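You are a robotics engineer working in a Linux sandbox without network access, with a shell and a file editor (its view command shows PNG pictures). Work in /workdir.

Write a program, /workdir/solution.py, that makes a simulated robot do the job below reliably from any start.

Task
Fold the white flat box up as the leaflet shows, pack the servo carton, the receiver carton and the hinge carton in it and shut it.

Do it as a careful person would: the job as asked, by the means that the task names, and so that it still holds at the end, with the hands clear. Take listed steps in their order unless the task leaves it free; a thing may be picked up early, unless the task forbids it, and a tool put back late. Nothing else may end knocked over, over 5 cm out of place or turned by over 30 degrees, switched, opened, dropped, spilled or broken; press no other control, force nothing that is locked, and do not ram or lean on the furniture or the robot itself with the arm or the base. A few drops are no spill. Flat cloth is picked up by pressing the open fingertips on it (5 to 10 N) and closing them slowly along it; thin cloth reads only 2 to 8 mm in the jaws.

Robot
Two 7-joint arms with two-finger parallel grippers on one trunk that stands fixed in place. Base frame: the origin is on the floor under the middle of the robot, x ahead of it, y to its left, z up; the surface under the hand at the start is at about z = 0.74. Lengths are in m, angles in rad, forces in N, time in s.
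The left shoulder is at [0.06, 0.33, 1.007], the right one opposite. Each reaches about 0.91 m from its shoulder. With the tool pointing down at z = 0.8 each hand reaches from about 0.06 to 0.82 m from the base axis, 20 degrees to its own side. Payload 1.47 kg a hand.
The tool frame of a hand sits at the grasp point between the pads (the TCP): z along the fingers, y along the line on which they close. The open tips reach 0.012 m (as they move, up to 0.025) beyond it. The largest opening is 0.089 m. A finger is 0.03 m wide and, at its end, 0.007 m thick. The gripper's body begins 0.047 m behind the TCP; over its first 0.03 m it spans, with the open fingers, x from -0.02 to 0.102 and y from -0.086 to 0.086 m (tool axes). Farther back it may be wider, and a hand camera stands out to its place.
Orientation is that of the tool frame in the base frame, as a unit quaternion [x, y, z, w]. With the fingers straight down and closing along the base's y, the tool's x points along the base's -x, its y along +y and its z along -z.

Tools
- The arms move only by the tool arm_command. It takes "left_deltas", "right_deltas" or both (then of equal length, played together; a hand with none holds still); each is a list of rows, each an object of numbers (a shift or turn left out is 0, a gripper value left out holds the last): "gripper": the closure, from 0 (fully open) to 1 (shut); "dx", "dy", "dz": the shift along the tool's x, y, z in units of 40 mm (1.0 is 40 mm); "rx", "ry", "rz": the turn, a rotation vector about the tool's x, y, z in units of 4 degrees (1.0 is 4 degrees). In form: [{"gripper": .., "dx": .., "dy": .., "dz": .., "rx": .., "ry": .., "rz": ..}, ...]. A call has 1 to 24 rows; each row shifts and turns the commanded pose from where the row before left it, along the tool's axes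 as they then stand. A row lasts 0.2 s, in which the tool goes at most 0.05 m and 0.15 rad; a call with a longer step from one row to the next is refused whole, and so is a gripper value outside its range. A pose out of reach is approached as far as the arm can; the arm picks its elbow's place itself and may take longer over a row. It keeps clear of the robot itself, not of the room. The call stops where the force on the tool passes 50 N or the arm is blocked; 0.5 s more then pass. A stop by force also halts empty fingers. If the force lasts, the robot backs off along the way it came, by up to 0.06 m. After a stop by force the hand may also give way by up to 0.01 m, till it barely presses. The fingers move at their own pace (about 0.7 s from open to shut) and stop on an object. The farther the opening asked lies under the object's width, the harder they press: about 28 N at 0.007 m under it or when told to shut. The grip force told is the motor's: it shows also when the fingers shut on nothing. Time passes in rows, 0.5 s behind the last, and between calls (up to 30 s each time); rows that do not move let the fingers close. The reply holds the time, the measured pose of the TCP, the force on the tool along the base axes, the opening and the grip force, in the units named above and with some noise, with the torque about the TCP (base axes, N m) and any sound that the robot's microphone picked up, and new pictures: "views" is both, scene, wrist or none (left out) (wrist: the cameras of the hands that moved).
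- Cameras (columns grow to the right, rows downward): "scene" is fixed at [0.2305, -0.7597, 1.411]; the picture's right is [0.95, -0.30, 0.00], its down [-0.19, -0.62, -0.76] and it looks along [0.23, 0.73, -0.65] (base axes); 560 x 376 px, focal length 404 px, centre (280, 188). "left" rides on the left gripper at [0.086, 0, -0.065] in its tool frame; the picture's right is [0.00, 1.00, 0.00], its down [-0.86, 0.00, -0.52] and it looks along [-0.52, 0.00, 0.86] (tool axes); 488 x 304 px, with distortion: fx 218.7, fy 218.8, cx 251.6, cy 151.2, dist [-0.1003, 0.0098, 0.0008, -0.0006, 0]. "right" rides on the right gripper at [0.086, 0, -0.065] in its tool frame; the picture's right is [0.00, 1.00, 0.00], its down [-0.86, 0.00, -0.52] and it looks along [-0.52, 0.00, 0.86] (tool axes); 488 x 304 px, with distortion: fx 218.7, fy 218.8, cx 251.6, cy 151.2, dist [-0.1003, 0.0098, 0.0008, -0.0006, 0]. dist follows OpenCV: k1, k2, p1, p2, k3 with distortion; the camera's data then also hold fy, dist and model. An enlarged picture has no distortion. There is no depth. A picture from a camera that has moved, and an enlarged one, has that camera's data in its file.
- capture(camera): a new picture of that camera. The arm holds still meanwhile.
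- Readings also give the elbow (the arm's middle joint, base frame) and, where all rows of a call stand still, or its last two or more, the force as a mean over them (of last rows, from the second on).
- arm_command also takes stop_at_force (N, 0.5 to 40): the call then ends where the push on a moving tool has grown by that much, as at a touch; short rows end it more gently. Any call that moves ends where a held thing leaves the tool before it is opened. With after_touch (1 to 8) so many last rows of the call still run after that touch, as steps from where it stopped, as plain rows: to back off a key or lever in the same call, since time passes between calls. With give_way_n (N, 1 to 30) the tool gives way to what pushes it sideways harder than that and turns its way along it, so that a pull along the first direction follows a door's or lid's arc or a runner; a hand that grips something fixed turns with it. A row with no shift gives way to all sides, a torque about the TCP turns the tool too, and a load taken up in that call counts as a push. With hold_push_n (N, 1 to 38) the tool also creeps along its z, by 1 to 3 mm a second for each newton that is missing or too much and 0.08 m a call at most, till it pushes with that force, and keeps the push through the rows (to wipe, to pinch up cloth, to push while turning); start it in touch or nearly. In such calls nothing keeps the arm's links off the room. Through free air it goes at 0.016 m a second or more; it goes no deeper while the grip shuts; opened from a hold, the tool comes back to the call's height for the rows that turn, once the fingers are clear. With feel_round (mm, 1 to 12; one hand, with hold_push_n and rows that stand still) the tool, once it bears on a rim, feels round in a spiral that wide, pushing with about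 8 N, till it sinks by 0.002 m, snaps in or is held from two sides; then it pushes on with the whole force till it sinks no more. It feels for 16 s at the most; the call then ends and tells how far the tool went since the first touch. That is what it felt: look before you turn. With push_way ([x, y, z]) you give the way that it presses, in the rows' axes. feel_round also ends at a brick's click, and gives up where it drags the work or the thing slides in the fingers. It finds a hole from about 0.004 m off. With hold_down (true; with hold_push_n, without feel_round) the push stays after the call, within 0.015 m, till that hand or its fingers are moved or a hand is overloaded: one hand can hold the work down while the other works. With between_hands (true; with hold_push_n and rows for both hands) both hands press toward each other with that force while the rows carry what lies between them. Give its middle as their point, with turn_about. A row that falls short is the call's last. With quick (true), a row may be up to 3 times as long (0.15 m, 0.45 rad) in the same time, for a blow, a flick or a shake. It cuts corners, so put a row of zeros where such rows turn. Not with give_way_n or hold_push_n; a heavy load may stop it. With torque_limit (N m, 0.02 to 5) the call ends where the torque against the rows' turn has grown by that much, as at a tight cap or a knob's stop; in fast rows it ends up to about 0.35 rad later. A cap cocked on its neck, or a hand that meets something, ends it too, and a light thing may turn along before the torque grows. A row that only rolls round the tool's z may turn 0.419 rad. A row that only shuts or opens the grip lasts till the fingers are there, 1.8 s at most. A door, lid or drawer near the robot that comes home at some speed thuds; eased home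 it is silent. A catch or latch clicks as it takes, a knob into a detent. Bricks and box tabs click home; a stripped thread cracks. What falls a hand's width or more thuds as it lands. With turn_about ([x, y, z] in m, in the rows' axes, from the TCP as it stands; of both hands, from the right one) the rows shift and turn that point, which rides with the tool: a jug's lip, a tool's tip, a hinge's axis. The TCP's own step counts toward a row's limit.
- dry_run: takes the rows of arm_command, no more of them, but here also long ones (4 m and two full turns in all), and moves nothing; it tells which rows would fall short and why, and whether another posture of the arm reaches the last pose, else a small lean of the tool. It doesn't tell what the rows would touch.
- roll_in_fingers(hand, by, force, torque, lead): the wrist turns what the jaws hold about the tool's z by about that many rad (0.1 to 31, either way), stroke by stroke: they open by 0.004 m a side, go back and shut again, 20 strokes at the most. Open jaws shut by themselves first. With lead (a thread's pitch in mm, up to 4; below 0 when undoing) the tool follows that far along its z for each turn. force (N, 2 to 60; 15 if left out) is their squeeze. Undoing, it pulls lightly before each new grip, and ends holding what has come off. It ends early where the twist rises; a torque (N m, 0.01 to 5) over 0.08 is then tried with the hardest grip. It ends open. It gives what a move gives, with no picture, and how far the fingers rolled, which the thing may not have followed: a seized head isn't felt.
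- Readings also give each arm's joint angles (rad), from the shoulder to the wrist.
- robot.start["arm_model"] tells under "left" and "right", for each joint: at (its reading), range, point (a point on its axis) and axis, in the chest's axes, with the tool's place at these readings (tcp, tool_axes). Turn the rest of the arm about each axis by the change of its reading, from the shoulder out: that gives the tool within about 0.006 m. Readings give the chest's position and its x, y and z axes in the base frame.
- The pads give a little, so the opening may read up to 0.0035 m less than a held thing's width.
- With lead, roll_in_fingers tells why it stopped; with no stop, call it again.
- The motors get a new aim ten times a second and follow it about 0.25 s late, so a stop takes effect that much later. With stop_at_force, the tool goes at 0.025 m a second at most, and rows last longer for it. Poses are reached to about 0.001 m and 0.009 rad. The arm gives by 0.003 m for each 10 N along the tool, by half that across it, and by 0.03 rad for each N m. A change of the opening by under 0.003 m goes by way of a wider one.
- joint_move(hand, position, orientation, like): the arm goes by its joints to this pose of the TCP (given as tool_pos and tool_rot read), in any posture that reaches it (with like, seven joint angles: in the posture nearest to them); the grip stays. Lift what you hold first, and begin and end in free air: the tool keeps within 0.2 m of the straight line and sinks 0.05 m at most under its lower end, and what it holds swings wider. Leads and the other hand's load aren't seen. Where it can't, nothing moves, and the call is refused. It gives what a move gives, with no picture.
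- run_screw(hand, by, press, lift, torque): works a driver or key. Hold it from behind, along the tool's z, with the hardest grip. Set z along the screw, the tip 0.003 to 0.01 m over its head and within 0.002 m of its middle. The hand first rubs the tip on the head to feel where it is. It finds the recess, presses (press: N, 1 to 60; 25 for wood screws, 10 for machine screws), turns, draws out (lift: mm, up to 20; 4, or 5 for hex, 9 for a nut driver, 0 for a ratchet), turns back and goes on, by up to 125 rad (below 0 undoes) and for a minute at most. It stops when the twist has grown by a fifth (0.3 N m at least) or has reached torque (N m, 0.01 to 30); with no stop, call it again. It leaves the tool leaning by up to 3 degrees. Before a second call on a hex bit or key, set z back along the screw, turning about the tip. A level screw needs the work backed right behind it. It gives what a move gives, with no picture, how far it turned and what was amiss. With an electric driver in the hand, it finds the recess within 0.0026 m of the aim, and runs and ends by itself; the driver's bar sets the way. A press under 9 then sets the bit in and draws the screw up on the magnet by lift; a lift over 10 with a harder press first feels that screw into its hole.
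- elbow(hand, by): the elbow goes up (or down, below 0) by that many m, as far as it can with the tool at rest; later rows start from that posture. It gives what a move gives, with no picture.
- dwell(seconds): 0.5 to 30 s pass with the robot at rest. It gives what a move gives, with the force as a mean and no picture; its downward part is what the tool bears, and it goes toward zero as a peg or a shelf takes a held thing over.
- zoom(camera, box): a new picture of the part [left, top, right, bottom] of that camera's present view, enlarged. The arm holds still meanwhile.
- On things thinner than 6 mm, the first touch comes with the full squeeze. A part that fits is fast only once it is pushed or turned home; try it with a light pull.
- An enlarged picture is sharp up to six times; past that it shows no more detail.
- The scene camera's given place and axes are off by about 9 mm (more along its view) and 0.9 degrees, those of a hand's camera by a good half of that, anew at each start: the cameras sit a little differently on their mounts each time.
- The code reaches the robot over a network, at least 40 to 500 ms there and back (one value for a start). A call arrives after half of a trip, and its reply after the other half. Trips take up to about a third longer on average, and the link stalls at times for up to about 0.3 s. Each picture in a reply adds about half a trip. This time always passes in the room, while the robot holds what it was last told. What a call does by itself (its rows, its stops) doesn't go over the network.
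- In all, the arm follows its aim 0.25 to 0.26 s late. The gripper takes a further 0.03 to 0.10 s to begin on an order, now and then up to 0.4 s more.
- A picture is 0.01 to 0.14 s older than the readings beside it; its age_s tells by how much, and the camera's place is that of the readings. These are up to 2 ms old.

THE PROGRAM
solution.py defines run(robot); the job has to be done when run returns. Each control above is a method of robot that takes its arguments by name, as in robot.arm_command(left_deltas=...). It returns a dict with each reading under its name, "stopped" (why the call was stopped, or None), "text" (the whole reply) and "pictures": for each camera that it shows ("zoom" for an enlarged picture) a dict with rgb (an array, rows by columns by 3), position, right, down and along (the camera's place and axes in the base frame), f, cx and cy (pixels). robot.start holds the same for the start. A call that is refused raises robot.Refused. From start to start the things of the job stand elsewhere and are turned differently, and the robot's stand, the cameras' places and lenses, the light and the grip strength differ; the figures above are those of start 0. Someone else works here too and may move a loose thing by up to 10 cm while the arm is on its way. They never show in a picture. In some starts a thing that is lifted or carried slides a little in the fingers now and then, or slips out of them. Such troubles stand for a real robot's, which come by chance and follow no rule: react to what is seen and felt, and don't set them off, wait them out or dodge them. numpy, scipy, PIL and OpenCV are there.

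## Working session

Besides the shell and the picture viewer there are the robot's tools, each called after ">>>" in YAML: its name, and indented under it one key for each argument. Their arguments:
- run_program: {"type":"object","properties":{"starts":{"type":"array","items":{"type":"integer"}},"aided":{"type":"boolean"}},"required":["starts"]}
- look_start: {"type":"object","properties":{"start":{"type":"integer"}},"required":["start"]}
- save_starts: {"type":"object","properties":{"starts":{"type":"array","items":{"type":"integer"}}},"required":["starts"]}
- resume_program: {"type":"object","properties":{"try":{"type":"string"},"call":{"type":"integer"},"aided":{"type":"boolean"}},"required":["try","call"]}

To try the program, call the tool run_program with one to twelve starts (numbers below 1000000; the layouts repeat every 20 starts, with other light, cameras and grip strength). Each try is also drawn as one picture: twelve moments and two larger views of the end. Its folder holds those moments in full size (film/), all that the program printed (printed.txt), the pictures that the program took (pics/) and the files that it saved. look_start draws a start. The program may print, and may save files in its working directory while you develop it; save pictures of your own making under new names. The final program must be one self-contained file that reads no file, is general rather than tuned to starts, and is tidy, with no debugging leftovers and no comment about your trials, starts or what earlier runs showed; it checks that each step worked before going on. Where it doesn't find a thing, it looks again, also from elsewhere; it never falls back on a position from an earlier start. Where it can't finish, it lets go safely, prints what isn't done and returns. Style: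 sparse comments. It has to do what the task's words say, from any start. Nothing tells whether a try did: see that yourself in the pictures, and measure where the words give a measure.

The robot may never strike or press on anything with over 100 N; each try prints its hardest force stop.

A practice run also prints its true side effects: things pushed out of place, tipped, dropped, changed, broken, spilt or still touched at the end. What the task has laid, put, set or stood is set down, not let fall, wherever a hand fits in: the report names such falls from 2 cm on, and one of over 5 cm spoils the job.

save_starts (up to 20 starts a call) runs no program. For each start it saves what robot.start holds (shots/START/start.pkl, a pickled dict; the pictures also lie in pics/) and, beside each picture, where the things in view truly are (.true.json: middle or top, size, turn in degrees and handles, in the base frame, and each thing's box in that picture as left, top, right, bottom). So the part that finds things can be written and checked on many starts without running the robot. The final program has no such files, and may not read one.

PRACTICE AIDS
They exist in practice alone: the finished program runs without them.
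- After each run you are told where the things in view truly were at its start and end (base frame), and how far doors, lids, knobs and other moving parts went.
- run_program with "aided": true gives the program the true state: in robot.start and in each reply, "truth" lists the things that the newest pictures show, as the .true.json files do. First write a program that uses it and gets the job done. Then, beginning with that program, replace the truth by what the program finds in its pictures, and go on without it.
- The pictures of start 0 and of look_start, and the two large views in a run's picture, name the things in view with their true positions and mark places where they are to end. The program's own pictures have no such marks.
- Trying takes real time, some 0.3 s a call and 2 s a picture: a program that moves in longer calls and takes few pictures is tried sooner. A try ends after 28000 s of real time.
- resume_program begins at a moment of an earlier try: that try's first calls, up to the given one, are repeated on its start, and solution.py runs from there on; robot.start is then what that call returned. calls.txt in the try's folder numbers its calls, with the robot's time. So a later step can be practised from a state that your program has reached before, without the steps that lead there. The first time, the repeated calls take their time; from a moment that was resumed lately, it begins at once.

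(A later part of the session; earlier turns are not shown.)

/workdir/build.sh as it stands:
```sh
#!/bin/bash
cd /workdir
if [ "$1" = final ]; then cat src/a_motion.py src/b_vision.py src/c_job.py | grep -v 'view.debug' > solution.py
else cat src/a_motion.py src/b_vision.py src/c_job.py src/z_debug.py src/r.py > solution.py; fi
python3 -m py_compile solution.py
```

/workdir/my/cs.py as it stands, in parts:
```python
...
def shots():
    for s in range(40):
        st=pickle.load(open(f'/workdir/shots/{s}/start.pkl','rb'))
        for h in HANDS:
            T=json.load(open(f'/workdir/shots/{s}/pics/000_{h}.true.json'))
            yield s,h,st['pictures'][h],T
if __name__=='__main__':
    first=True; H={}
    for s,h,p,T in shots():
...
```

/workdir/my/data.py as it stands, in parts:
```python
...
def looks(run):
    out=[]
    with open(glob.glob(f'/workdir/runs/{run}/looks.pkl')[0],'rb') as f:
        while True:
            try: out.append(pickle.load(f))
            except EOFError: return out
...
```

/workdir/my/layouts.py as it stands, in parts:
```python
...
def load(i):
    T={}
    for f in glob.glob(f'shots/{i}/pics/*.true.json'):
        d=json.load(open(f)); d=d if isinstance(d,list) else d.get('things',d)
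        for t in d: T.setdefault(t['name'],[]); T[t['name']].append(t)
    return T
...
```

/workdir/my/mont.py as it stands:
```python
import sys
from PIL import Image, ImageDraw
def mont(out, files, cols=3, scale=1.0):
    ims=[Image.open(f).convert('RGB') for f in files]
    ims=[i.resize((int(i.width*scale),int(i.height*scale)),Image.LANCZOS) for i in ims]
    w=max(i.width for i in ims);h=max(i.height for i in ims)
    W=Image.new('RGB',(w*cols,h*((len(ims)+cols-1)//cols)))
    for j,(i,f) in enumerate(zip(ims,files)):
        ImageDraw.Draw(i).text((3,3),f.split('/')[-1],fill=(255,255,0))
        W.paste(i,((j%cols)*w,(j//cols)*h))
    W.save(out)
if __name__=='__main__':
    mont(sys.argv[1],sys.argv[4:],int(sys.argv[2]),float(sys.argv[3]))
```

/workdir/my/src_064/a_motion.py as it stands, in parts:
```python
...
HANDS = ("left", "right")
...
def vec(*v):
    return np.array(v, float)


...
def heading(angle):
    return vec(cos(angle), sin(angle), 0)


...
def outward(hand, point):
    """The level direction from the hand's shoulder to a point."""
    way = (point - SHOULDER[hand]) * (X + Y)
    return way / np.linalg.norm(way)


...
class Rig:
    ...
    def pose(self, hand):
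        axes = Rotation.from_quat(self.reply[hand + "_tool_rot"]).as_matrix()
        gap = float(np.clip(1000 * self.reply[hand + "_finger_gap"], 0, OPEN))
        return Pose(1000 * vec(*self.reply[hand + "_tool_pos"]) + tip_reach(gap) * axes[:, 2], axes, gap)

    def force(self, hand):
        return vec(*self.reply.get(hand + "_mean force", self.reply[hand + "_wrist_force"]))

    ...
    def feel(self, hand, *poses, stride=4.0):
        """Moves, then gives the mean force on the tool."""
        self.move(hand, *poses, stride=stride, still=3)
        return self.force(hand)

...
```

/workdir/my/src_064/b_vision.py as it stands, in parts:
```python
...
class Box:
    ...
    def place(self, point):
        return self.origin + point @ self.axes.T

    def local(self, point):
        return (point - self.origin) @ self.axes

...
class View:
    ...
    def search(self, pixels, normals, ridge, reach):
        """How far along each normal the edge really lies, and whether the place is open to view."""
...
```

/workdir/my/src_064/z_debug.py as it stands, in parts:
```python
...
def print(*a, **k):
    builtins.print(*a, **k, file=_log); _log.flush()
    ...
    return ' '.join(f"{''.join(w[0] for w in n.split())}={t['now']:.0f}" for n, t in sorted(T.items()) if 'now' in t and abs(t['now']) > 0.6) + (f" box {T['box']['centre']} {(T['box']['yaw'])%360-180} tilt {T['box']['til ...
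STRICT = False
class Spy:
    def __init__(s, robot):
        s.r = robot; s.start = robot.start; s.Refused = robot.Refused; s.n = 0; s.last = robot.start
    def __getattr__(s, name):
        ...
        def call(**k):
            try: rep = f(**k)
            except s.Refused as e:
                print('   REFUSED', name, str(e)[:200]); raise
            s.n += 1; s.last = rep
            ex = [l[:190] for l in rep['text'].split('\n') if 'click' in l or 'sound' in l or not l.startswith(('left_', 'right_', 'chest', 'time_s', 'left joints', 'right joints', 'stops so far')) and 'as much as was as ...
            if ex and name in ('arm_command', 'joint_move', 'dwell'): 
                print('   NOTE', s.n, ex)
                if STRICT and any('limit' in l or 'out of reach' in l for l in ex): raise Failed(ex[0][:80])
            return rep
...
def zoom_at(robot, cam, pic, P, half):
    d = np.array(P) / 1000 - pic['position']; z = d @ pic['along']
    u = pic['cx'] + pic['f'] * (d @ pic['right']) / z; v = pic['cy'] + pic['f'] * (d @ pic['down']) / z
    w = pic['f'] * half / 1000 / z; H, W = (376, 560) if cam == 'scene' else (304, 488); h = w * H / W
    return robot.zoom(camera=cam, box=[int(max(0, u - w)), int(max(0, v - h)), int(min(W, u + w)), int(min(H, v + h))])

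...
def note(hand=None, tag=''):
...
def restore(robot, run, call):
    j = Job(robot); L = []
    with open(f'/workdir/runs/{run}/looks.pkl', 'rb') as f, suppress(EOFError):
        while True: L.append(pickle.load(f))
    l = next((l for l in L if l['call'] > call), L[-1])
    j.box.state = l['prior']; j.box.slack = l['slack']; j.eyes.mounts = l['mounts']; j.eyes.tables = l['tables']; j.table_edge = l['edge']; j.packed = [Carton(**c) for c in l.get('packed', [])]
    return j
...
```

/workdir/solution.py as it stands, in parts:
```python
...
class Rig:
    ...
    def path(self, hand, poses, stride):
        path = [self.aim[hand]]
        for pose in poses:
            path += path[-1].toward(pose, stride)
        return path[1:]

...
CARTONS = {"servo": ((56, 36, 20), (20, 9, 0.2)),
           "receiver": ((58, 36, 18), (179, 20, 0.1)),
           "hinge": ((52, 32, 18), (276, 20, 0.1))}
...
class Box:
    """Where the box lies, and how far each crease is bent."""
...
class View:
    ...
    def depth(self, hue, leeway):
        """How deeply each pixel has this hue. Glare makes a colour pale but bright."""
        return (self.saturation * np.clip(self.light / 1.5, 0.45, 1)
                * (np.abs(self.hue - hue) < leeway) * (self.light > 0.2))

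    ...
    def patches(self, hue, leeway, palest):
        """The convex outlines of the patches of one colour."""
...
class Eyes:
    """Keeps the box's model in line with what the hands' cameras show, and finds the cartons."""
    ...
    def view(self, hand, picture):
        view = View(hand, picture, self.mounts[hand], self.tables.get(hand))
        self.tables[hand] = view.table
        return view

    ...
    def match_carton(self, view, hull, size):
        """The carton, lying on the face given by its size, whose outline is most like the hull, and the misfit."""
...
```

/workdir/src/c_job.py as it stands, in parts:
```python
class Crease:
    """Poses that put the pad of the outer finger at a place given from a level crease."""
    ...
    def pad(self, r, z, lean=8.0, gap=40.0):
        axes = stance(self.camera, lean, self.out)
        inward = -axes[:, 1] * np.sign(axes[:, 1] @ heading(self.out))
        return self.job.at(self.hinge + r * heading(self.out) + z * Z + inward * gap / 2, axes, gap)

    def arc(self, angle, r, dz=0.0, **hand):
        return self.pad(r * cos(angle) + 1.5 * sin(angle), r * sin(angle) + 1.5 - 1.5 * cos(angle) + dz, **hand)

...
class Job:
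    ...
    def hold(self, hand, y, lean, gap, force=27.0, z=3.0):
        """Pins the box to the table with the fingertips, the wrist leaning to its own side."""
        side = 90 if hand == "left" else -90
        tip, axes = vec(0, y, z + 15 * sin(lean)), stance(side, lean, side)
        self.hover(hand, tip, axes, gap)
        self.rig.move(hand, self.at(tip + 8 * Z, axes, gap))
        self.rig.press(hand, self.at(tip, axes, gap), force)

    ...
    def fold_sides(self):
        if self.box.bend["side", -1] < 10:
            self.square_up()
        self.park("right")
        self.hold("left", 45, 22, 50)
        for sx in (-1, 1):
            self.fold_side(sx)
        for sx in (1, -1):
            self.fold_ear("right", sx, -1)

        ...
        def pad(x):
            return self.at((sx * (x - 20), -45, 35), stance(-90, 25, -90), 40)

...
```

```bash
cd /workdir && for r in runs/069_start1418 runs/069_start2108; do grep -E "get_under:[0-9]+  [lr] |catch_edge|NOTE" $r/log.txt | cut -c1-110 | head -18; echo; done
```

```text
[44] get_under:5  l (-1.3,45.1,7.7) g53 F(3.6,-2.0,22.2) 
[49] catch_edge:10  r (-135.4,32.7,3.4) g41 F(-0.6,-2.7,5.3) 
[50] catch_edge:18  r (-124.5,31.1,4.1) g43 F(-12.9,0.8,0.3) rs=1 box=437,-149,1
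   NOTE 51 ['stopped in row 6 (left hand): the force on the tool passed its limit at 50 N (the readings are fr
[73] get_under:5  l (-1.4,46.1,8.1) g54 F(3.5,-1.1,24.6) 
[78] catch_edge:10  r (-135.5,32.3,3.5) g40 F(-2.1,-4.6,8.8) 
[79] catch_edge:18  r (-124.9,32.5,3.0) g43 F(-16.1,2.0,5.9) box=442,-149,2
[80] catch_edge:18  r (-125.0,32.5,3.1) g43 F(-14.2,1.1,1.9) 
[81] catch_edge:28  r (-103.6,32.1,44.5) g42 F(-12.4,-0.2,9.4) rs=52 box=443,-149,2
[83] get_under:11  l (1.3,45.0,7.5) g53 F(0.0,-0.6,25.5) rs=23
[95] get_under:5  l (-0.2,45.5,7.6) g54 F(-5.0,2.0,29.0) 
[100] catch_edge:10  r (136.7,32.4,3.6) g40 F(0.4,0.2,0.1) 
[101] catch_edge:10  r (136.3,31.9,3.7) g41 F(0.3,0.8,1.2) 
[102] catch_edge:10  r (136.5,32.0,3.5) g41 F(0.5,-0.3,4.5) 
[103] catch_edge:18  r (126.8,30.0,4.5) g44 F(15.1,1.1,-0.0) ls=2 box=443,-150,2
[104] catch_edge:28  r (108.0,30.1,43.2) g43 F(11.4,-1.5,7.0) ls=50 box=442,-150,2
[106] get_under:11  l (-2.0,43.7,7.8) g53 F(-0.4,-1.0,26.4) ls=22
[169] get_under:5  r (-2.0,-19.7,8.4) g74 F(-1.8,-4.6,28.3) 

[44] get_under:5  l (-0.8,43.9,8.0) g52 F(3.0,-3.1,24.8) 
[49] catch_edge:10  r (-137.3,31.3,3.6) g40 F(-2.1,-2.9,6.9) 
[50] catch_edge:18  r (-124.4,32.5,3.2) g43 F(-15.4,2.8,5.9) box=404,-115,1
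[51] catch_edge:18  r (-123.9,32.1,3.3) g43 F(-14.3,2.9,2.6) 
[52] catch_edge:28  r (-103.7,32.0,43.7) g43 F(-15.0,-2.9,11.8) rs=50 box=405,-115,1
[54] get_under:11  l (3.6,43.7,7.7) g52 F(-0.7,-1.4,25.6) rs=22
[66] get_under:5  l (1.0,43.6,7.5) g53 F(-5.3,1.1,30.2) 
[71] catch_edge:10  r (136.6,32.2,3.4) g40 F(-0.3,-0.4,2.3) box=406,-115,1
[72] catch_edge:18  r (127.6,31.7,6.3) g42 F(15.6,1.0,0.4) ls=3 box=405,-115,1
[73] catch_edge:28  r (107.4,31.1,44.9) g42 F(10.4,-0.9,7.8) ls=52 rs=89
[75] get_under:11  l (0.0,42.0,7.4) g52 F(-1.4,-0.4,27.5) ls=24
[137] get_under:5  r (-1.2,-24.4,9.0) g73 F(-2.9,-6.1,26.8) 
[142] catch_edge:10  l (0.5,177.5,3.6) g40 F(-0.0,0.4,2.4) 
[143] catch_edge:18  l (-0.1,169.4,3.4) g43 F(1.0,16.4,0.8) box=405,-115,1
[144] catch_edge:28  l (0.3,146.7,45.5) g43 F(-3.3,14.1,13.7) iw=45 wt=9 box=406,-116,1
[146] get_under:11  r (-0.3,-25.2,9.4) g73 F(-2.7,-0.8,25.6) iw=19 wt=0 box=406,-115,1
   NOTE 182 ['heard: click, click']
[223] get_under:5  l (-0.5,-190.2,9.2) g53 F(-3.8,8.8,31.2) 
```

```bash
cd /workdir && grep -B2 "^\[49\] catch_edge" runs/069_start1418/log.txt | cut -c1-150; cat > src/r.py <<'EOF'
def run(robot):
    j = restore(robot, '069_start1418', 48); rig = j.rig
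    import re as _re
    L = open('/workdir/runs/069_start1418/log.txt').read().split('[49] catch_edge')[0].splitlines()[-1]
    x, y, a = map(float, _re.search(r'\[([^]]*)\]', L)[1].split())
    j.box.origin[:2] = x, y; j.box.yaw = a
    c = Crease(j, (-96.5, 32), 180, -90)
    out = j.box.axes @ heading(180)
    low = -0.5 + 1.3 - 3.2 * out @ outward('right', c.pad(59.5, -0.5).tip)
    rig.aim['right'] = c.pad(40.5, low)
    for a in (2, 5, 10, 15, 20, 25, 30):
        try: rig.feel('right', c.arc(a, 40.5, low))
        except Failed as e: builtins.print(str(e)[:80])
        builtins.print(a, *[v for h in HANDS for v in (j.box.local(rig.pose(h).tip), rig.force(h))], rig.reply['left_moment'], rig.reply['left_elbow'], rig.reply['right_elbow'])
        if rig.reply['stopped']: break
        if a == 15:
            p = robot.capture(camera='scene')['pictures']['scene']
            zoom_at(robot, 'scene', p, j.box.place(vec(-60, 40, 90)), 200)
            robot.capture(camera='right'); robot.capture(camera='left')
EOF
./build.sh
```

```text
[47] look:1 look 13 
   FIT fold_sides/fold_side/get_under q0.74 [ 433.8 -148.4   -0.5] err [-0.2  0.6 -0.5] 
[49] catch_edge:10  r (-135.4,32.7,3.4) g41 F(-0.6,-2.7,5.3) 
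```

>>> resume_program:
  try: "069_start1418"
  call: 50
  aided: true

```text
start 1418: the program ran to its end; ended at 95 s after 11 calls; force stops 0; side effects: parcel is still touched; parcel right side is still touched; picture: runs/070_start1418/film.png
truly, at the start (base frame, m): white flat box middle [0.412, -0.152, 0.741], turned 159.0 degrees; servo carton middle [0.433, 0.131, 0.75], turned -162.0 degrees; white flat box inside top [0.411, -0.154, 0.743], turned 159.0 degrees; receiver carton middle [0.523, 0.142, 0.749], turned 95.0 degrees; hinge carton middle [0.608, 0.035, 0.749], turned -119.0 degrees; aileron servo middle [0.377, 0.255, 0.756], turned -82.0 degrees; wing rib middle [0.538, 0.204, 0.761], turned -90.0 degrees; wing rib middle [0.533, 0.232, 0.761], turned -90.0 degrees; wing rib middle [0.541, 0.26, 0.761], turned -90.0 degrees; wing rib middle [0.535, 0.288, 0.761], turned -90.0 degrees; white flat box back wall middle [0.373, -0.253, 0.741], turned to -0.0 degrees (shut 90.0, open 0.0); white flat box left side middle [0.527, -0.197, 0.741], turned to 0.0 degrees (shut 90.0, open 0.0); wing rib middle [0.54, 0.316, 0.761], turned -90.0 degrees; white flat box front wall middle [0.451, -0.051, 0.741], turned to -0.0 degrees (shut 90.0, open 0.0); white flat box left back ear middle [0.488, -0.297, 0.741], turned to 0.0 degrees (shut 90.0, open 0.0); root brace middle [0.397, 0.365, 0.752], turned -90.0 degrees
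truly, at the end (base frame, m): white flat box middle [0.439, -0.149, 0.741], turned -179.0 degrees; servo carton middle [0.433, 0.131, 0.75], turned -162.0 degrees; white flat box inside top [0.439, -0.151, 0.743], turned -179.0 degrees; hinge carton middle [0.608, 0.035, 0.749], turned -119.0 degrees; white flat box right side middle [0.317, -0.151, 0.751], turned to 20.5 degrees (shut 90.0, open 0.0); white flat box front wall middle [0.437, -0.041, 0.742], turned to 0.1 degrees (shut 90.0, open 0.0); white flat box right front ear middle [0.316, -0.044, 0.751], turned to 0.1 degrees (shut 90.0, open 0.0); white flat box wall top middle [0.436, -0.011, 0.742], turned to 0.0 degrees (shut 90.0, open 0.0); white flat box inner wall middle [0.436, 0.018, 0.742], turned to 0.0 degrees (shut 90.0, open 0.0); white flat box left front ear middle [0.56, -0.04, 0.742], turned to 0.0 degrees (shut 90.0, open 0.0); white flat box left side middle [0.562, -0.147, 0.742], turned to 0.1 degrees (shut 90.0, open 0.0); white flat box right back ear middle [0.319, -0.259, 0.751], turned to 0.0 degrees (shut 90.0, open 0.0); white flat box back wall middle [0.44, -0.258, 0.741], turned to 0.0 degrees (shut 90.0, open 0.0); white flat box left back ear middle [0.563, -0.255, 0.742], turned to 0.1 degrees (shut 90.0, open 0.0); white flat box right lid wing middle [0.33, -0.366, 0.742], turned to 0.0 degrees (shut 90.0, open 0.0); white flat box lid middle [0.442, -0.361, 0.742], turned to -0.0 degrees (shut 90.0, open 0.0)
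truly, parts that move: white flat box back wall turns from 90 (shut) to 0 (open) degrees: -0 at the start, -0 to -0 on the way, 0 at the end; white flat box left side turns from 90 (shut) to 0 (open) degrees: 0 at the start, 0 to 0.1 on the way, 0.1 at the end; white flat box front wall turns from 90 (shut) to 0 (open) degrees: -0 at the start, -0 to 0.1 on the way, 0.1 at the end; white flat box left back ear turns from 90 (shut) to 0 (open) degrees: 0 at the start, 0 to 0.8 on the way, 0.1 at the end; white flat box right side turns from 90 (shut) to 0 (open) degrees: 0 at the start, 0 to 20.5 on the way, 20.5 at the end; white flat box wall top turns from 90 (shut) to 0 (open) degrees: -0 at the start, -0 to -0 on the way, 0 at the end; white flat box left front ear turns from 90 (shut) to 0 (open) degrees: -0 at the start, -0 to -0 on the way, 0 at the end; white flat box right back ear turns from 90 (shut) to 0 (open) degrees: 0 at the start, 0 to 0 on the way, 0 at the end
2 [ 0.6 44.2  7.6] [ 4.9 -2.6 21.2] [-124.4   31.3    5. ] [-11.9   0.8  -0.1] [0.06, -0.32, 0.12] [0.2186, 0.2247, 1.2325] [0.0816, -0.299, 1.3024]
5 [ 0.6 44.2  7.6] [ 5.1 -2.4 20.9] [-124.2   31.3    7.6] [-12.    0.7  -0.2] [0.04, -0.29, 0.1] [0.2198, 0.2293, 1.2378] [0.079, -0.2972, 1.3046]
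10 [ 0.7 44.2  7.6] [ 4.9 -2.4 21. ] [-123.7   31.4   10.6] [-11.7   1.3  -0.5] [0.06, -0.35, 0.12] [0.2198, 0.2293, 1.2378] [0.0735, -0.2968, 1.3037]
15 [ 1.  44.3  7.6] [ 5.  -3.1 21.1] [-122.6   30.8   13.6] [-11.4   2.2  -0.7] [0.07, -0.38, 0.17] [0.2198, 0.2293, 1.2378] [0.0691, -0.2962, 1.302]
20 [ 1.2 44.4  7.5] [ 6.2 -2.8 21.1] [-121.6   30.4   17. ] [-12.    1.4  -0.9] [0.05, -0.4, 0.09] [0.2198, 0.2293, 1.2378] [0.0646, -0.3002, 1.3032]
25 [ 1.3 44.4  7.5] [ 5.7 -2.8 21.1] [-121.1   30.3   19.1] [-11.3  -0.8  -0.6] [0.06, -0.39, 0.07] [0.2198, 0.2293, 1.2378] [0.061, -0.3019, 1.3034]
30 [ 1.2 44.5  7.4] [ 6.2 -3.4 21.3] [-119.7   30.6   21.8] [-12.7   0.1   0.4] [0.03, -0.4, 0.07] [0.2198, 0.2293, 1.2378] [0.0601, -0.3021, 1.3044]
```

```bash
cd /workdir && ls runs/070_start1418/pics/*.png | tail -4 && python3 my/mont.py my/v70.png 2 1.0 $(ls runs/070_start1418/pics/*.png | tail -4)
```

```text
runs/070_start1418/pics/070_scene.png
runs/070_start1418/pics/071_zoom.png
runs/070_start1418/pics/072_right.png
runs/070_start1418/pics/073_left.png
```

View /workdir/my/v70.png

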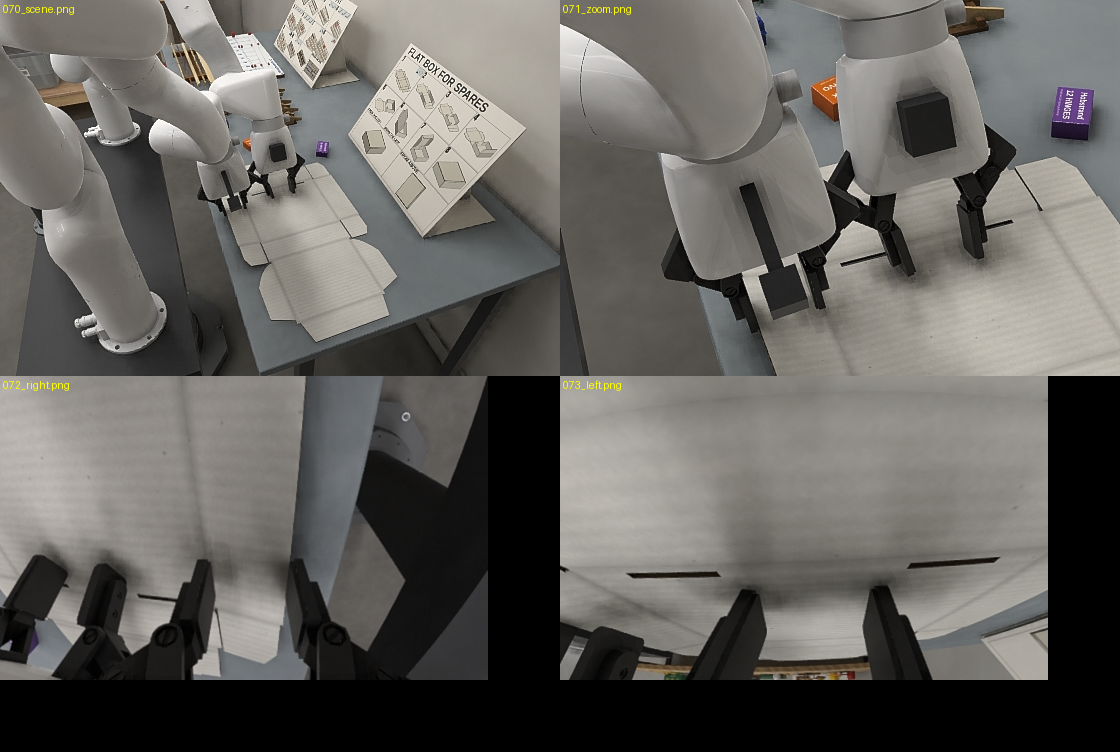

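```bash
cd /workdir && cp my/src_064/c_job.py src/c_job.py && python3 - <<'EOF'
p='src/c_job.py'; s=open(p).read()
old='self.hold("left", 45, 22, 50)'; assert old in s
open(p,'w').write(s.replace(old,'self.hold("left", 47, 28, 50)'))
p='src/z_debug.py'; s=open(p).read()
old="            s.n += 1; s.last = rep\n"
new=old+'''            for h in HANDS:
                if h + '_elbow' in rep:
                    e = vec(*rep[h + '_elbow']); d = np.linalg.norm(e - _EL.get(h, e)); _EL[h] = e
                    if d > 0.0025 and h + '_deltas' not in k and k.get('hand') != h: note(None, f'UNASKED {h} {1000 * d:.1f} F {rep[h + "_wrist_force"]}')
'''
assert old in s
open(p,'w').write(s.replace(old,new).replace('STRICT = False\n','STRICT = False\n_EL = {}\n'))
EOF
: > src/r.py; ./build.sh
```

```text
(no output)
```

>>> run_program:
  starts: [1603,2108,1418,2204]
  aided: true

```text
start 1603: the program ran to its end; ended at 903 s after 403 calls; force stops 0; side effects: none; picture: runs/071_start1603/film.png
truly, at the start (base frame, m): white flat box middle [0.496, -0.049, 0.741], turned 178.0 degrees; servo carton middle [0.454, 0.197, 0.75], turned -156.0 degrees; white flat box inside top [0.496, -0.051, 0.743], turned 178.0 degrees; receiver carton middle [0.362, 0.263, 0.749], turned -24.0 degrees; hinge carton middle [0.672, 0.241, 0.749], turned -6.0 degrees; white flat box right side middle [0.373, -0.045, 0.741], turned to 0.0 degrees (shut 90.0, open 0.0); white flat box back wall middle [0.493, -0.158, 0.741], turned to -0.0 degrees (shut 90.0, open 0.0); white flat box right back ear middle [0.37, -0.153, 0.741], turned to 0.0 degrees (shut 90.0, open 0.0); white flat box front wall middle [0.5, 0.059, 0.741], turned to -0.0 degrees (shut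 90.0, open 0.0); aileron servo middle [0.427, 0.355, 0.756], turned -82.0 degrees; white flat box right front ear middle [0.377, 0.062, 0.741], turned to -0.0 degrees (shut 90.0, open 0.0); white flat box left side middle [0.619, -0.054, 0.741], turned to 0.0 degrees (shut 90.0, open 0.0); white flat box wall top middle [0.501, 0.089, 0.741], turned to -0.0 degrees (shut 90.0, open 0.0); white flat box left back ear middle [0.616, -0.161, 0.741], turned to 0.0 degrees (shut 90.0, open 0.0); white flat box inner wall middle [0.502, 0.118, 0.741], turned to -0.0 degrees (shut 90.0, open 0.0); white flat box lid middle [0.489, -0.261, 0.741], turned to 0.0 degrees (shut 90.0, open 0.0)
truly, at the end (base frame, m): white flat box middle [0.489, 0.027, 0.741], turned 180.0 degrees; servo carton middle [0.491, 0.052, 0.753], turned 180.0 degrees; white flat box inside top [0.489, 0.026, 0.743], turned 180.0 degrees; receiver carton middle [0.443, 0.002, 0.752], turned 0.0 degrees; hinge carton middle [0.536, 0.003, 0.752], turned 0.0 degrees; wing rib middle [0.587, 0.304, 0.761], turned -90.0 degrees; wing rib middle [0.583, 0.332, 0.761], turned -90.0 degrees; aileron servo middle [0.427, 0.355, 0.756], turned -82.0 degrees; wing rib middle [0.591, 0.36, 0.761], turned -90.0 degrees; white flat box wall top middle [0.49, 0.106, 0.795], turned to 86.9 degrees (shut 90.0, open 0.0); wing rib middle [0.585, 0.388, 0.761], turned -90.0 degrees; white flat box back wall middle [0.489, -0.055, 0.768], turned to 87.6 degrees (shut 90.0, open 0.0); white flat box front wall middle [0.49, 0.109, 0.768], turned to 89.5 degrees (shut 90.0, open 0.0); white flat box inner wall middle [0.49, 0.102, 0.769], turned to 92.3 degrees (shut 90.0, open 0.0); white flat box lid flap middle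 [0.49, 0.098, 0.772], turned to 87.4 degrees (shut 90.0, open 0.0); wing rib middle [0.59, 0.416, 0.761], turned -90.0 degrees
truly, parts that move: white flat box right side turns from 90 (shut) to 0 (open) degrees: 0 at the start, 0 to 154.7 on the way, 89.3 at the end; white flat box back wall turns from 90 (shut) to 0 (open) degrees: -0 at the start, -1.1 to 90.5 on the way, 87.6 at the end; white flat box right back ear turns from 90 (shut) to 0 (open) degrees: 0 at the start, -57.9 to 152.4 on the way, 89.5 at the end; white flat box front wall turns from 90 (shut) to 0 (open) degrees: -0 at the start, -0.1 to 90.6 on the way, 89.5 at the end; white flat box right front ear turns from 90 (shut) to 0 (open) degrees: -0 at the start, -57.9 to 152 on the way, 89.6 at the end; white flat box left side turns from 90 (shut) to 0 (open) degrees: 0 at the start, 0 to 158.7 on the way, 89.3 at the end; white flat box wall top turns from 90 (shut) to 0 (open) degrees: -0 at the start, -0 to 90.4 on the way, 86.9 at the end; white flat box left back ear turns from 90 (shut) to 0 (open) degrees: 0 at the start, -70.7 to 151.1 on the way, 89.5 at the end
{'bw': '88', 'fw': '90', 'iw': '92', 'lbe': '90', 'lfe': '90', 'ls': '89', 'l': '92', 'rbe': '90', 'rfe': '90', 'rs': '89', 'wt': '87', 'box': '489,27,0', 'tilt': '0', 'lf': '87', 'rlw': '95', 'llw': '96'} calls 403 The box is folded, packed and shut.

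start 2108: the program ran to its end; ended at 824 s after 432 calls; force stops 1, the hardest at 50 N; side effects: none; picture: runs/071_start2108/film.png
truly, at the start (base frame, m): white flat box middle [0.4, -0.097, 0.741], turned 169.0 degrees; servo carton middle [0.497, 0.142, 0.75], turned 27.0 degrees; white flat box inside top [0.4, -0.099, 0.743], turned 169.0 degrees; receiver carton middle [0.613, 0.105, 0.749], turned 91.0 degrees; hinge carton middle [0.256, 0.183, 0.749], turned -137.0 degrees; white flat box left side middle [0.521, -0.121, 0.741], turned to 0.0 degrees (shut 90.0, open 0.0); white flat box front wall middle [0.421, 0.009, 0.741], turned to -0.0 degrees (shut 90.0, open 0.0); wing rib middle [0.483, 0.232, 0.761], turned -90.0 degrees; aileron servo middle [0.327, 0.255, 0.756], turned -82.0 degrees; wing rib middle [0.491, 0.26, 0.761], turned -90.0 degrees; wing rib middle [0.488, 0.204, 0.761], turned -90.0 degrees; white flat box left front ear middle [0.542, -0.016, 0.741], turned to -0.0 degrees (shut 90.0, open 0.0); wing rib middle [0.485, 0.288, 0.761], turned -90.0 degrees; white flat box back wall middle [0.379, -0.204, 0.741], turned to -0.0 degrees (shut 90.0, open 0.0); white flat box wall top middle [0.427, 0.038, 0.741], turned to -0.0 degrees (shut 90.0, open 0.0); wing rib middle [0.49, 0.316, 0.761], turned -90.0 degrees
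truly, at the end (base frame, m): white flat box middle [0.404, -0.032, 0.741], turned -179.0 degrees; servo carton middle [0.406, -0.007, 0.753], turned 0.0 degrees; white flat box inside top [0.404, -0.033, 0.743], turned -179.0 degrees; receiver carton middle [0.358, -0.057, 0.752], turned 0.0 degrees; hinge carton middle [0.452, -0.056, 0.752], turned -180.0 degrees; wing rib middle [0.483, 0.232, 0.761], turned -90.0 degrees; wing rib middle [0.488, 0.204, 0.761], turned -90.0 degrees; wing rib middle [0.491, 0.26, 0.761], turned -90.0 degrees; aileron servo middle [0.327, 0.255, 0.756], turned -82.0 degrees; wing rib middle [0.485, 0.288, 0.761], turned -90.0 degrees; wing rib middle [0.49, 0.316, 0.761], turned -90.0 degrees; white flat box wall top middle [0.404, 0.047, 0.795], turned to 86.9 degrees (shut 90.0, open 0.0); wing rib middle [0.482, 0.344, 0.761], turned -90.0 degrees; white flat box back wall middle [0.405, -0.114, 0.768], turned to 87.7 degrees (shut 90.0, open 0.0); rib holder middle [0.482, 0.33, 0.747], turned -90.0 degrees; white flat box front wall middle [0.403, 0.05, 0.768], turned to 89.5 degrees (shut 90.0, open 0.0)
truly, parts that move: white flat box left side turns from 90 (shut) to 0 (open) degrees: 0 at the start, 0 to 159 on the way, 89.3 at the end; white flat box front wall turns from 90 (shut) to 0 (open) degrees: -0 at the start, -0.1 to 90.6 on the way, 89.5 at the end; white flat box left front ear turns from 90 (shut) to 0 (open) degrees: -0 at the start, -71.9 to 152.5 on the way, 89.6 at the end; white flat box back wall turns from 90 (shut) to 0 (open) degrees: -0 at the start, -1.4 to 90.5 on the way, 87.7 at the end; white flat box wall top turns from 90 (shut) to 0 (open) degrees: -0 at the start, -0.1 to 90.6 on the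 way, 86.9 at the end; white flat box left back ear turns from 90 (shut) to 0 (open) degrees: 0 at the start, -71.9 to 151.1 on the way, 89.5 at the end; white flat box inner wall turns from 90 (shut) to 0 (open) degrees: -0 at the start, -0 to 126.8 on the way, 92.3 at the end; white flat box right front ear turns from 90 (shut) to 0 (open) degrees: -0 at the start, -52.5 to 151.9 on the way, 89.6 at the end
TROUBLE 49 an arm was stopped: stopped in row 9 (left hand): the force on the tool passed its limit at 50 N (the readings are from after the stop); the commanded
{'bw': '88', 'fw': '90', 'iw': '92', 'lbe': '90', 'lfe': '90', 'ls': '89', 'rfe': '90', 'wt': '87', 'box': '404,-32,1', 'tilt': '0', 'l': '93', 'rbe': '90', 'rlw': '92', 'rs': '89', 'llw': '96', 'lf': '87'} calls 432 The box is folded, packed and shut.

start 1418: the program ran to its end; ended at 792 s after 419 calls; force stops 0; side effects: none; picture: runs/071_start1418/film.png
truly, at the start (base frame, m): white flat box middle [0.412, -0.152, 0.741], turned 159.0 degrees; servo carton middle [0.433, 0.131, 0.75], turned -162.0 degrees; white flat box inside top [0.411, -0.154, 0.743], turned 159.0 degrees; receiver carton middle [0.523, 0.142, 0.749], turned 95.0 degrees; hinge carton middle [0.608, 0.035, 0.749], turned -119.0 degrees; aileron servo middle [0.377, 0.255, 0.756], turned -82.0 degrees; wing rib middle [0.538, 0.204, 0.761], turned -90.0 degrees; wing rib middle [0.533, 0.232, 0.761], turned -90.0 degrees; wing rib middle [0.541, 0.26, 0.761], turned -90.0 degrees; wing rib middle [0.535, 0.288, 0.761], turned -90.0 degrees; white flat box back wall middle [0.373, -0.253, 0.741], turned to -0.0 degrees (shut 90.0, open 0.0); white flat box left side middle [0.527, -0.197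, 0.741], turned to 0.0 degrees (shut 90.0, open 0.0); wing rib middle [0.54, 0.316, 0.761], turned -90.0 degrees; white flat box front wall middle [0.451, -0.051, 0.741], turned to -0.0 degrees (shut 90.0, open 0.0); white flat box left back ear middle [0.488, -0.297, 0.741], turned to 0.0 degrees (shut 90.0, open 0.0); root brace middle [0.397, 0.365, 0.752], turned -90.0 degrees
truly, at the end (base frame, m): white flat box middle [0.441, -0.097, 0.741], turned -180.0 degrees; servo carton middle [0.439, -0.072, 0.753], turned -180.0 degrees; receiver carton middle [0.394, -0.123, 0.752], turned 180.0 degrees; hinge carton middle [0.487, -0.122, 0.752], turned -180.0 degrees; wing rib middle [0.538, 0.204, 0.761], turned -90.0 degrees; wing rib middle [0.533, 0.232, 0.761], turned -90.0 degrees; aileron servo middle [0.377, 0.255, 0.756], turned -82.0 degrees; white flat box wall top middle [0.441, -0.019, 0.795], turned to 88.3 degrees (shut 90.0, open 0.0); wing rib middle [0.541, 0.26, 0.761], turned -90.0 degrees; white flat box back wall middle [0.441, -0.18, 0.768], turned to 87.6 degrees (shut 90.0, open 0.0); white flat box front wall middle [0.441, -0.016, 0.768], turned to 89.5 degrees (shut 90.0, open 0.0); wing rib middle [0.535, 0.288, 0.761], turned -90.0 degrees; white flat box inner wall middle [0.441, -0.023, 0.769], turned to 91.0 degrees (shut 90.0, open 0.0); white flat box lid flap middle [0.441, -0.027, 0.772], turned to 87.3 degrees (shut 90.0, open 0.0); white flat box right back ear middle [0.374, -0.176, 0.768], turned to 89.5 degrees (shut 90.0, open 0.0); white flat box left back ear middle [0.509, -0.176, 0.768], turned to 89.5 degrees (shut 90.0, open 0.0)
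truly, parts that move: white flat box back wall turns from 90 (shut) to 0 (open) degrees: -0 at the start, -1.3 to 90.5 on the way, 87.6 at the end; white flat box left side turns from 90 (shut) to 0 (open) degrees: 0 at the start, 0 to 158.9 on the way, 89.3 at the end; white flat box front wall turns from 90 (shut) to 0 (open) degrees: -0 at the start, -0.1 to 90.6 on the way, 89.5 at the end; white flat box left back ear turns from 90 (shut) to 0 (open) degrees: 0 at the start, -71.5 to 151.5 on the way, 89.5 at the end; white flat box right side turns from 90 (shut) to 0 (open) degrees: 0 at the start, 0 to 156.7 on the way, 89.3 at the end; white flat box wall top turns from 90 (shut) to 0 (open) degrees: -0 at the start, -0 to 91.9 on the way, 88.3 at the end; white flat box left front ear turns from 90 (shut) to 0 (open) degrees: -0 at the start, -71.5 to 152.7 on the way, 89.6 at the end; white flat box right back ear turns from 90 (shut) to 0 (open) degrees: 0 at the start, -64.4 to 152.6 on the way, 89.5 at the end
{'bw': '88', 'fw': '90', 'iw': '91', 'lbe': '90', 'lfe': '90', 'ls': '89', 'rbe': '90', 'rfe': '90', 'rs': '89', 'wt': '88', 'box': '441,-97,0', 'tilt': '0', 'l': '92', 'rlw': '96', 'llw': '96', 'lf': '87'} calls 419 The box is folded, packed and shut.

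start 2204: the program ran to its end; ended at 812 s after 415 calls; force stops 0; side effects: none; picture: runs/071_start2204/film.png
truly, at the start (base frame, m): white flat box middle [0.414, -0.258, 0.741], turned -174.0 degrees; servo carton middle [0.335, 0.062, 0.75], turned 119.0 degrees; white flat box inside top [0.414, -0.26, 0.743], turned -174.0 degrees; receiver carton middle [0.434, 0.014, 0.749], turned 90.0 degrees; hinge carton middle [0.27, -0.056, 0.749], turned 179.0 degrees; wing rib middle [0.488, 0.104, 0.761], turned -90.0 degrees; wing rib middle [0.483, 0.132, 0.761], turned -90.0 degrees; wing rib middle [0.491, 0.16, 0.761], turned -90.0 degrees; white flat box back wall middle [0.426, -0.366, 0.741], turned to -0.0 degrees (shut 90.0, open 0.0); white flat box left back ear middle [0.548, -0.352, 0.741], turned to 0.0 degrees (shut 90.0, open 0.0); wing rib middle [0.485, 0.188, 0.761], turned -90.0 degrees; white flat box lid middle [0.437, -0.468, 0.741], turned to 0.0 degrees (shut 90.0, open 0.0); white flat box left lid wing middle [0.549, -0.459, 0.741], turned to 0.0 degrees (shut 90.0, open 0.0); wing rib middle [0.49, 0.216, 0.761], turned -90.0 degrees; aileron servo middle [0.327, 0.155, 0.756], turned -82.0 degrees; white flat box left side middle [0.536, -0.245, 0.741], turned to 0.0 degrees (shut 90.0, open 0.0)
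truly, at the end (base frame, m): white flat box middle [0.405, -0.218, 0.741], turned 179.0 degrees; receiver carton middle [0.454, -0.244, 0.752], turned -1.0 degrees; hinge carton middle [0.405, -0.194, 0.772], turned 179.0 degrees; wing rib middle [0.488, 0.104, 0.761], turned -90.0 degrees; wing rib middle [0.483, 0.132, 0.761], turned -90.0 degrees; white flat box wall top middle [0.406, -0.14, 0.795], turned to 86.6 degrees (shut 90.0, open 0.0); wing rib middle [0.491, 0.16, 0.761], turned -90.0 degrees; aileron servo middle [0.327, 0.155, 0.756], turned -82.0 degrees; white flat box back wall middle [0.404, -0.301, 0.768], turned to 87.6 degrees (shut 90.0, open 0.0); white flat box front wall middle [0.406, -0.137, 0.768], turned to 89.5 degrees (shut 90.0, open 0.0); white flat box inner wall middle [0.406, -0.144, 0.769], turned to 92.6 degrees (shut 90.0, open 0.0); white flat box lid flap middle [0.406, -0.148, 0.772], turned to 87.2 degrees (shut 90.0, open 0.0); white flat box left back ear middle [0.472, -0.298, 0.768], turned to 89.5 degrees (shut 90.0, open 0.0); white flat box right back ear middle [0.337, -0.296, 0.768], turned to 89.5 degrees (shut 90.0, open 0.0); wing rib middle [0.485, 0.188, 0.761], turned -90.0 degrees; wing rib middle [0.49, 0.216, 0.761], turned -90.0 degrees
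truly, parts that move: white flat box back wall turns from 90 (shut) to 0 (open) degrees: -0 at the start, -1.4 to 90.5 on the way, 87.6 at the end; white flat box left back ear turns from 90 (shut) to 0 (open) degrees: 0 at the start, -72 to 151.2 on the way, 89.5 at the end; white flat box lid turns from 90 (shut) to 0 (open) degrees: 0 at the start, -0.4 to 92.5 on the way, 92.5 at the end; white flat box left lid wing turns from 90 (shut) to 0 (open) degrees: 0 at the start, 0 to 163.9 on the way, 95 at the end; white flat box left side turns from 90 (shut) to 0 (open) degrees: 0 at the start, 0 to 159.1 on the way, 89.3 at the end; white flat box right back ear turns from 90 (shut) to 0 (open) degrees: 0 at the start, -60.3 to 153.6 on the way, 89.5 at the end; white flat box right lid wing turns from 90 (shut) to 0 (open) degrees: 0 at the start, 0 to 163.7 on the way, 94.9 at the end; white flat box lid flap turns from 90 (shut) to 0 (open) degrees: 0 at the start, 0 to 117.5 on the way, 87.2 at the end
{'bw': '88', 'lbe': '90', 'llw': '95', 'ls': '89', 'l': '92', 'lf': '87', 'rbe': '90', 'rlw': '95', 'box': '405,-218,-1', 'tilt': '0', 'fw': '90', 'rfe': '90', 'rs': '89', 'wt': '87', 'iw': '93', 'lfe': '90'} calls 415 The box is folded, packed and shut.
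```

```bash
cd /workdir && grep -H UNASKED runs/071_*/log.txt | cut -c10-130 | head -40; echo; grep -E "CARTON|ENDSHIFT|NOTE|STAGE" runs/071_start2204/log.txt | tail -32 | cut -c1-170; echo; grep -E "hold:6|catch_edge" runs/071_start2108/log.txt | head -6 | cut -c1-120
```

```text
start1418/log.txt:[3] overview:1 UNASKED left 3.1 F [-0.4, 0.4, -0.2] 
start1418/log.txt:[5] park:2 UNASKED right 3.1 F [0.1, -0.1, 0.4] 
start1418/log.txt:[35] park:2 UNASKED left 4.0 F [0.0, -0.5, -0.1] 
start1418/log.txt:[49] catch_edge:18 UNASKED left 4.7 F [1.2, -1.5, 24.4] box=439,-150,0
start1418/log.txt:[50] catch_edge:28 UNASKED left 3.7 F [-0.1, -1.3, 24.8] rs=1
start1418/log.txt:[79] catch_edge:18 UNASKED left 2.5 F [-0.1, 1.3, 23.9] box=442,-150,1
start1418/log.txt:[85] raise_panel:9 UNASKED left 4.2 F [-1.3, -0.7, 24.7] ls=78
start1418/log.txt:[86] raise_panel:13 UNASKED left 7.6 F [-2.1, 0.5, 24.4] ls=37
start1418/log.txt:[90] raise_panel:25 UNASKED right 3.6 F [5.4, -1.7, 10.0] lbe=-72 lfe=-72 ls=159
start1418/log.txt:[92] hover:2 UNASKED left 6.2 F [-1.2, -1.2, 23.7] lbe=-37 lfe=-37 ls=92
start1418/log.txt:[93] hover:2 UNASKED left 4.8 F [-1.8, 0.7, 24.5] 
start1418/log.txt:[157] raise_panel:17 UNASKED right 3.7 F [-1.2, -3.4, 25.9] fw=9 iw=110 wt=15
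start1418/log.txt:[158] raise_panel:23 UNASKED right 5.1 F [-2.0, -4.6, 26.9] fw=8 iw=116 wt=14
start1418/log.txt:[159] raise_panel:25 UNASKED left 5.1 F [0.5, 3.9, 0.8] fw=7 iw=118 wt=13
start1418/log.txt:[174] roll_front:25 UNASKED right 6.9 F [-2.2, -3.2, 25.4] fw=86 lfe=89 rfe=89
start1418/log.txt:[189] press_top:3 UNASKED left 4.4 F [1.3, 1.6, 24.2] bw=-1 iw=112 wt=68 box=440,-152,1 tilt=1
start1418/log.txt:[191] press_top:5 UNASKED left 6.1 F [1.6, -0.2, 20.5] iw=99 ls=89 rs=89 wt=81 box=439,-152,0
start1418/log.txt:[193] press_top:5 UNASKED left 2.8 F [2.2, -0.3, 19.4] iw=91 wt=89
start1418/log.txt:[196] press_top:9 UNASKED left 2.6 F [0.7, 2.1, 19.2] iw=89 wt=92
start1418/log.txt:[235] catch_edge:18 UNASKED left 2.8 F [-2.3, 7.0, 26.4] lf=2 box=437,-95,0
start1418/log.txt:[251] catch_edge:18 UNASKED left 4.6 F [0.4, 2.9, 24.7] box=440,-96,0
start1418/log.txt:[271] catch_edge:18 UNASKED left 3.8 F [-3.1, 2.1, 25.0] llw=1 box=439,-96,0
start1418/log.txt:[272] catch_edge:28 UNASKED left 2.9 F [-2.0, 3.0, 25.3] llw=46 box=438,-96,0
start1418/log.txt:[281] hover:2 UNASKED left 5.5 F [-1.3, 0.9, 25.0] llw=97
start1418/log.txt:[282] hover:2 UNASKED left 3.5 F [-2.0, 2.1, 26.2] 
start1418/log.txt:[307] raise_back:26 UNASKED left 2.9 F [0.5, -1.9, 15.9] bw=40 lbe=87 rbe=88
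start1418/log.txt:[374] carry:1 UNASKED right 4.2 F [0.7, -0.6, 0.4] 
start1418/log.txt:[376] carry:1 UNASKED right 3.2 F [0.4, -0.1, 0.3] 
start1418/log.txt:[415] check_shut:2 UNASKED left 2.8 F [-0.7, 0.6, -0.3] 
start1418/log.txt:[419] park:2 UNASKED left 3.2 F [-0.9, 0.0, -0.4] 
start1603/log.txt:[3] overview:1 UNASKED left 6.4 F [-0.3, -0.4, -0.2] 
start1603/log.txt:[15] survey:7 UNASKED right 3.2 F [-0.4, -0.4, -1.1] 
start1603/log.txt:[36] hover:2 UNASKED right 4.1 F [0.9, 0.0, 0.7] 
start1603/log.txt:[68] catch_edge:18 UNASKED left 4.5 F [-2.1, 0.5, 26.1] box=488,-59,0
start1603/log.txt:[69] catch_edge:28 UNASKED left 2.5 F [-3.3, 0.1, 26.8] ls=48 box=487,-59,0
start1603/log.txt:[70] catch_edge:29 UNASKED left 3.8 F [-2.5, 0.6, 26.5] ls=21
start1603/log.txt:[73] raise_panel:13 UNASKED left 3.7 F [-3.5, 0.2, 27.1] ls=37
start1603/log.txt:[77] raise_panel:25 UNASKED right 4.2 F [4.8, -1.7, 9.3] lbe=-71 lfe=-71 ls=159
start1603/log.txt:[79] hover:2 UNASKED left 5.5 F [-2.3, 0.2, 25.4] lbe=-37 lfe=-37 ls=92
start1603/log.txt:[80] hover:2 UNASKED left 5.4 F [-3.1, -0.9, 26.9] 

[104] _att2:5 STAGE DONE 
   NOTE 166 ['stopped in row 5 (left hand): the held thing left the tool; the commanded pose is now the measured one']
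   NOTE 167 ['stopped in row 3 (left hand): the held thing left the tool; the commanded pose is now the measured one']
   NOTE 168 ['stopped in row 3 (left hand): the held thing left the tool; the commanded pose is now the measured one']
   NOTE 185 ['heard: click, click']
[196] _att2:5 STAGE DONE 
   CARTON hinge (array([270.3, -57. , 749. ]), -1, (52, 32, 18)) ([0.27, -0.056, 0.749], 179.0, 0)
   CARTON servo (array([335.2,  61.8, 750. ]), 117, (56, 36, 20)) ([0.335, 0.062, 0.75], 119.0, 0)
   CARTON receiver (array([435. ,  13.1, 749. ]), 89, (58, 36, 18)) ([0.434, 0.014, 0.749], 90.0, 0)
[212] _att2:5 STAGE DONE 
[215] _att2:5 STAGE DONE 
[279] _att2:5 STAGE DONE 
[306] _att2:5 STAGE DONE 
   CARTON servo (array([335.8,  61.7, 750. ]), 119, (56, 36, 20)) ([0.335, 0.062, 0.75], 119.0, 0)
   CARTON servo (array([334. ,  63.5, 750. ]), 119, (56, 36, 20)) ([0.335, 0.062, 0.75], 119.0, 0)
   CARTON servo (array([334.1,  63.5, 750. ]), 119, (56, 36, 20)) ([0.335, 0.062, 0.75], 119.0, 0)
   ENDSHIFT -1.0
   CARTON servo (array([ 386.2, -190.5,  753. ]), 90, (56, 36, 20)) ([0.405, -0.192, 0.753], 180.0, 0)
[330] _att2:5 STAGE DONE 
   CARTON receiver (array([435. ,  12.8, 749. ]), 90, (58, 36, 18)) ([0.434, 0.014, 0.749], 90.0, 0)
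   CARTON receiver (array([434.5,  13.2, 749. ]), 89, (58, 36, 18)) ([0.434, 0.014, 0.749], 90.0, 0)
   CARTON receiver (array([434.8,  13.2, 749. ]), 90, (58, 36, 18)) ([0.434, 0.014, 0.749], 90.0, 0)
   ENDSHIFT 0.3
   CARTON receiver (array([ 451.3, -242. ,  752. ]), 0, (58, 36, 18)) ([0.452, -0.242, 0.752], 0.0, 0)
[354] _att2:5 STAGE DONE 
   CARTON hinge (array([270.7, -57.1, 749. ]), -2, (52, 32, 18)) ([0.27, -0.056, 0.749], 179.0, 0)
   CARTON hinge (array([269.2, -55.6, 749. ]), -1, (52, 32, 18)) ([0.27, -0.056, 0.749], 179.0, 0)
   CARTON hinge (array([269.4, -55.8, 749. ]), -1, (52, 32, 18)) ([0.27, -0.056, 0.749], 179.0, 0)
   ENDSHIFT 0.0
   CARTON hinge (array([ 375.1, -189.7,  752. ]), 1, (52, 32, 18)) ([0.404, -0.194, 0.772], 179.0, 0)
[379] _att2:5 STAGE DONE 
[415] _att2:5 STAGE DONE 

[41] hold:6  l (1.6,46.4,9.9) g50 F(0.3,0.5,9.3) 
[42] hold:6  l (1.3,46.5,9.6) g52 F(-0.7,-2.4,20.9) 
[43] hold:6  l (0.6,46.1,9.3) g52 F(-1.5,-1.0,28.9) 
[48] catch_edge:10  r (-137.1,32.9,3.4) g41 F(-4.1,-4.4,13.4) 
[49] catch_edge:18 UNASKED left 4.9 F [0.9, 1.4, 3.4] box=406,-115,1
[68] hold:6  l (-0.3,46.9,9.7) g51 F(-1.2,-0.2,10.3) 
```

```bash
cd /workdir && cp my/src_064/z_debug.py src/z_debug.py && cp my/src_064/c_job.py src/c_job.py && ./build.sh final && cat > my/v2204.py <<'EOF'
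import pickle, sys, numpy as np, cv2
sys.path.insert(0,'/workdir')
import solution as S
L=[]
with open('/workdir/runs/071_start2204/looks.pkl','rb') as f:
    try:
        while True: L.append(pickle.load(f))
    except EOFError: pass
out=[]
for call,name in ((330,'servo'),):
    l=[l for l in L if l['call']==call][0]
    box=S.Box(); box.state=l['prior']; e=S.Eyes(None,box); e.mounts=l['mounts']; e.tables=l['tables']
    v=e.view('left',l['reply']['pictures']['left'])
    im=cv2.resize(np.asarray(v.picture['rgb'],'u1')[...,::-1].copy(),None,fx=2,fy=2,interpolation=cv2.INTER_CUBIC)
    for h in v.patches(*S.CARTONS[name][1]):
        m,c=e.match_carton(v,h,S.CARTONS[name][0]); print(round(m,1),c.centre.round(),round(c.yaw))
        cv2.polylines(im,[h*2],True,(0,255,0),1)
    d=cv2.resize(np.clip(v.depth(*S.CARTONS[name][1][:2])*500,0,255).astype('u1'),None,fx=2,fy=2)
    out.append(np.hstack([im[150:560,250:750],np.dstack([d]*3)[150:560,250:750]]))
cv2.imwrite('/workdir/my/v2204.png',np.vstack(out))
EOF
python3 my/v2204.py
```

```text
12.1 [ 378. -190.  753.] 95
8.8 [ 386. -190.  753.] 90
17.0 [ 413. -193.  753.] 91
```

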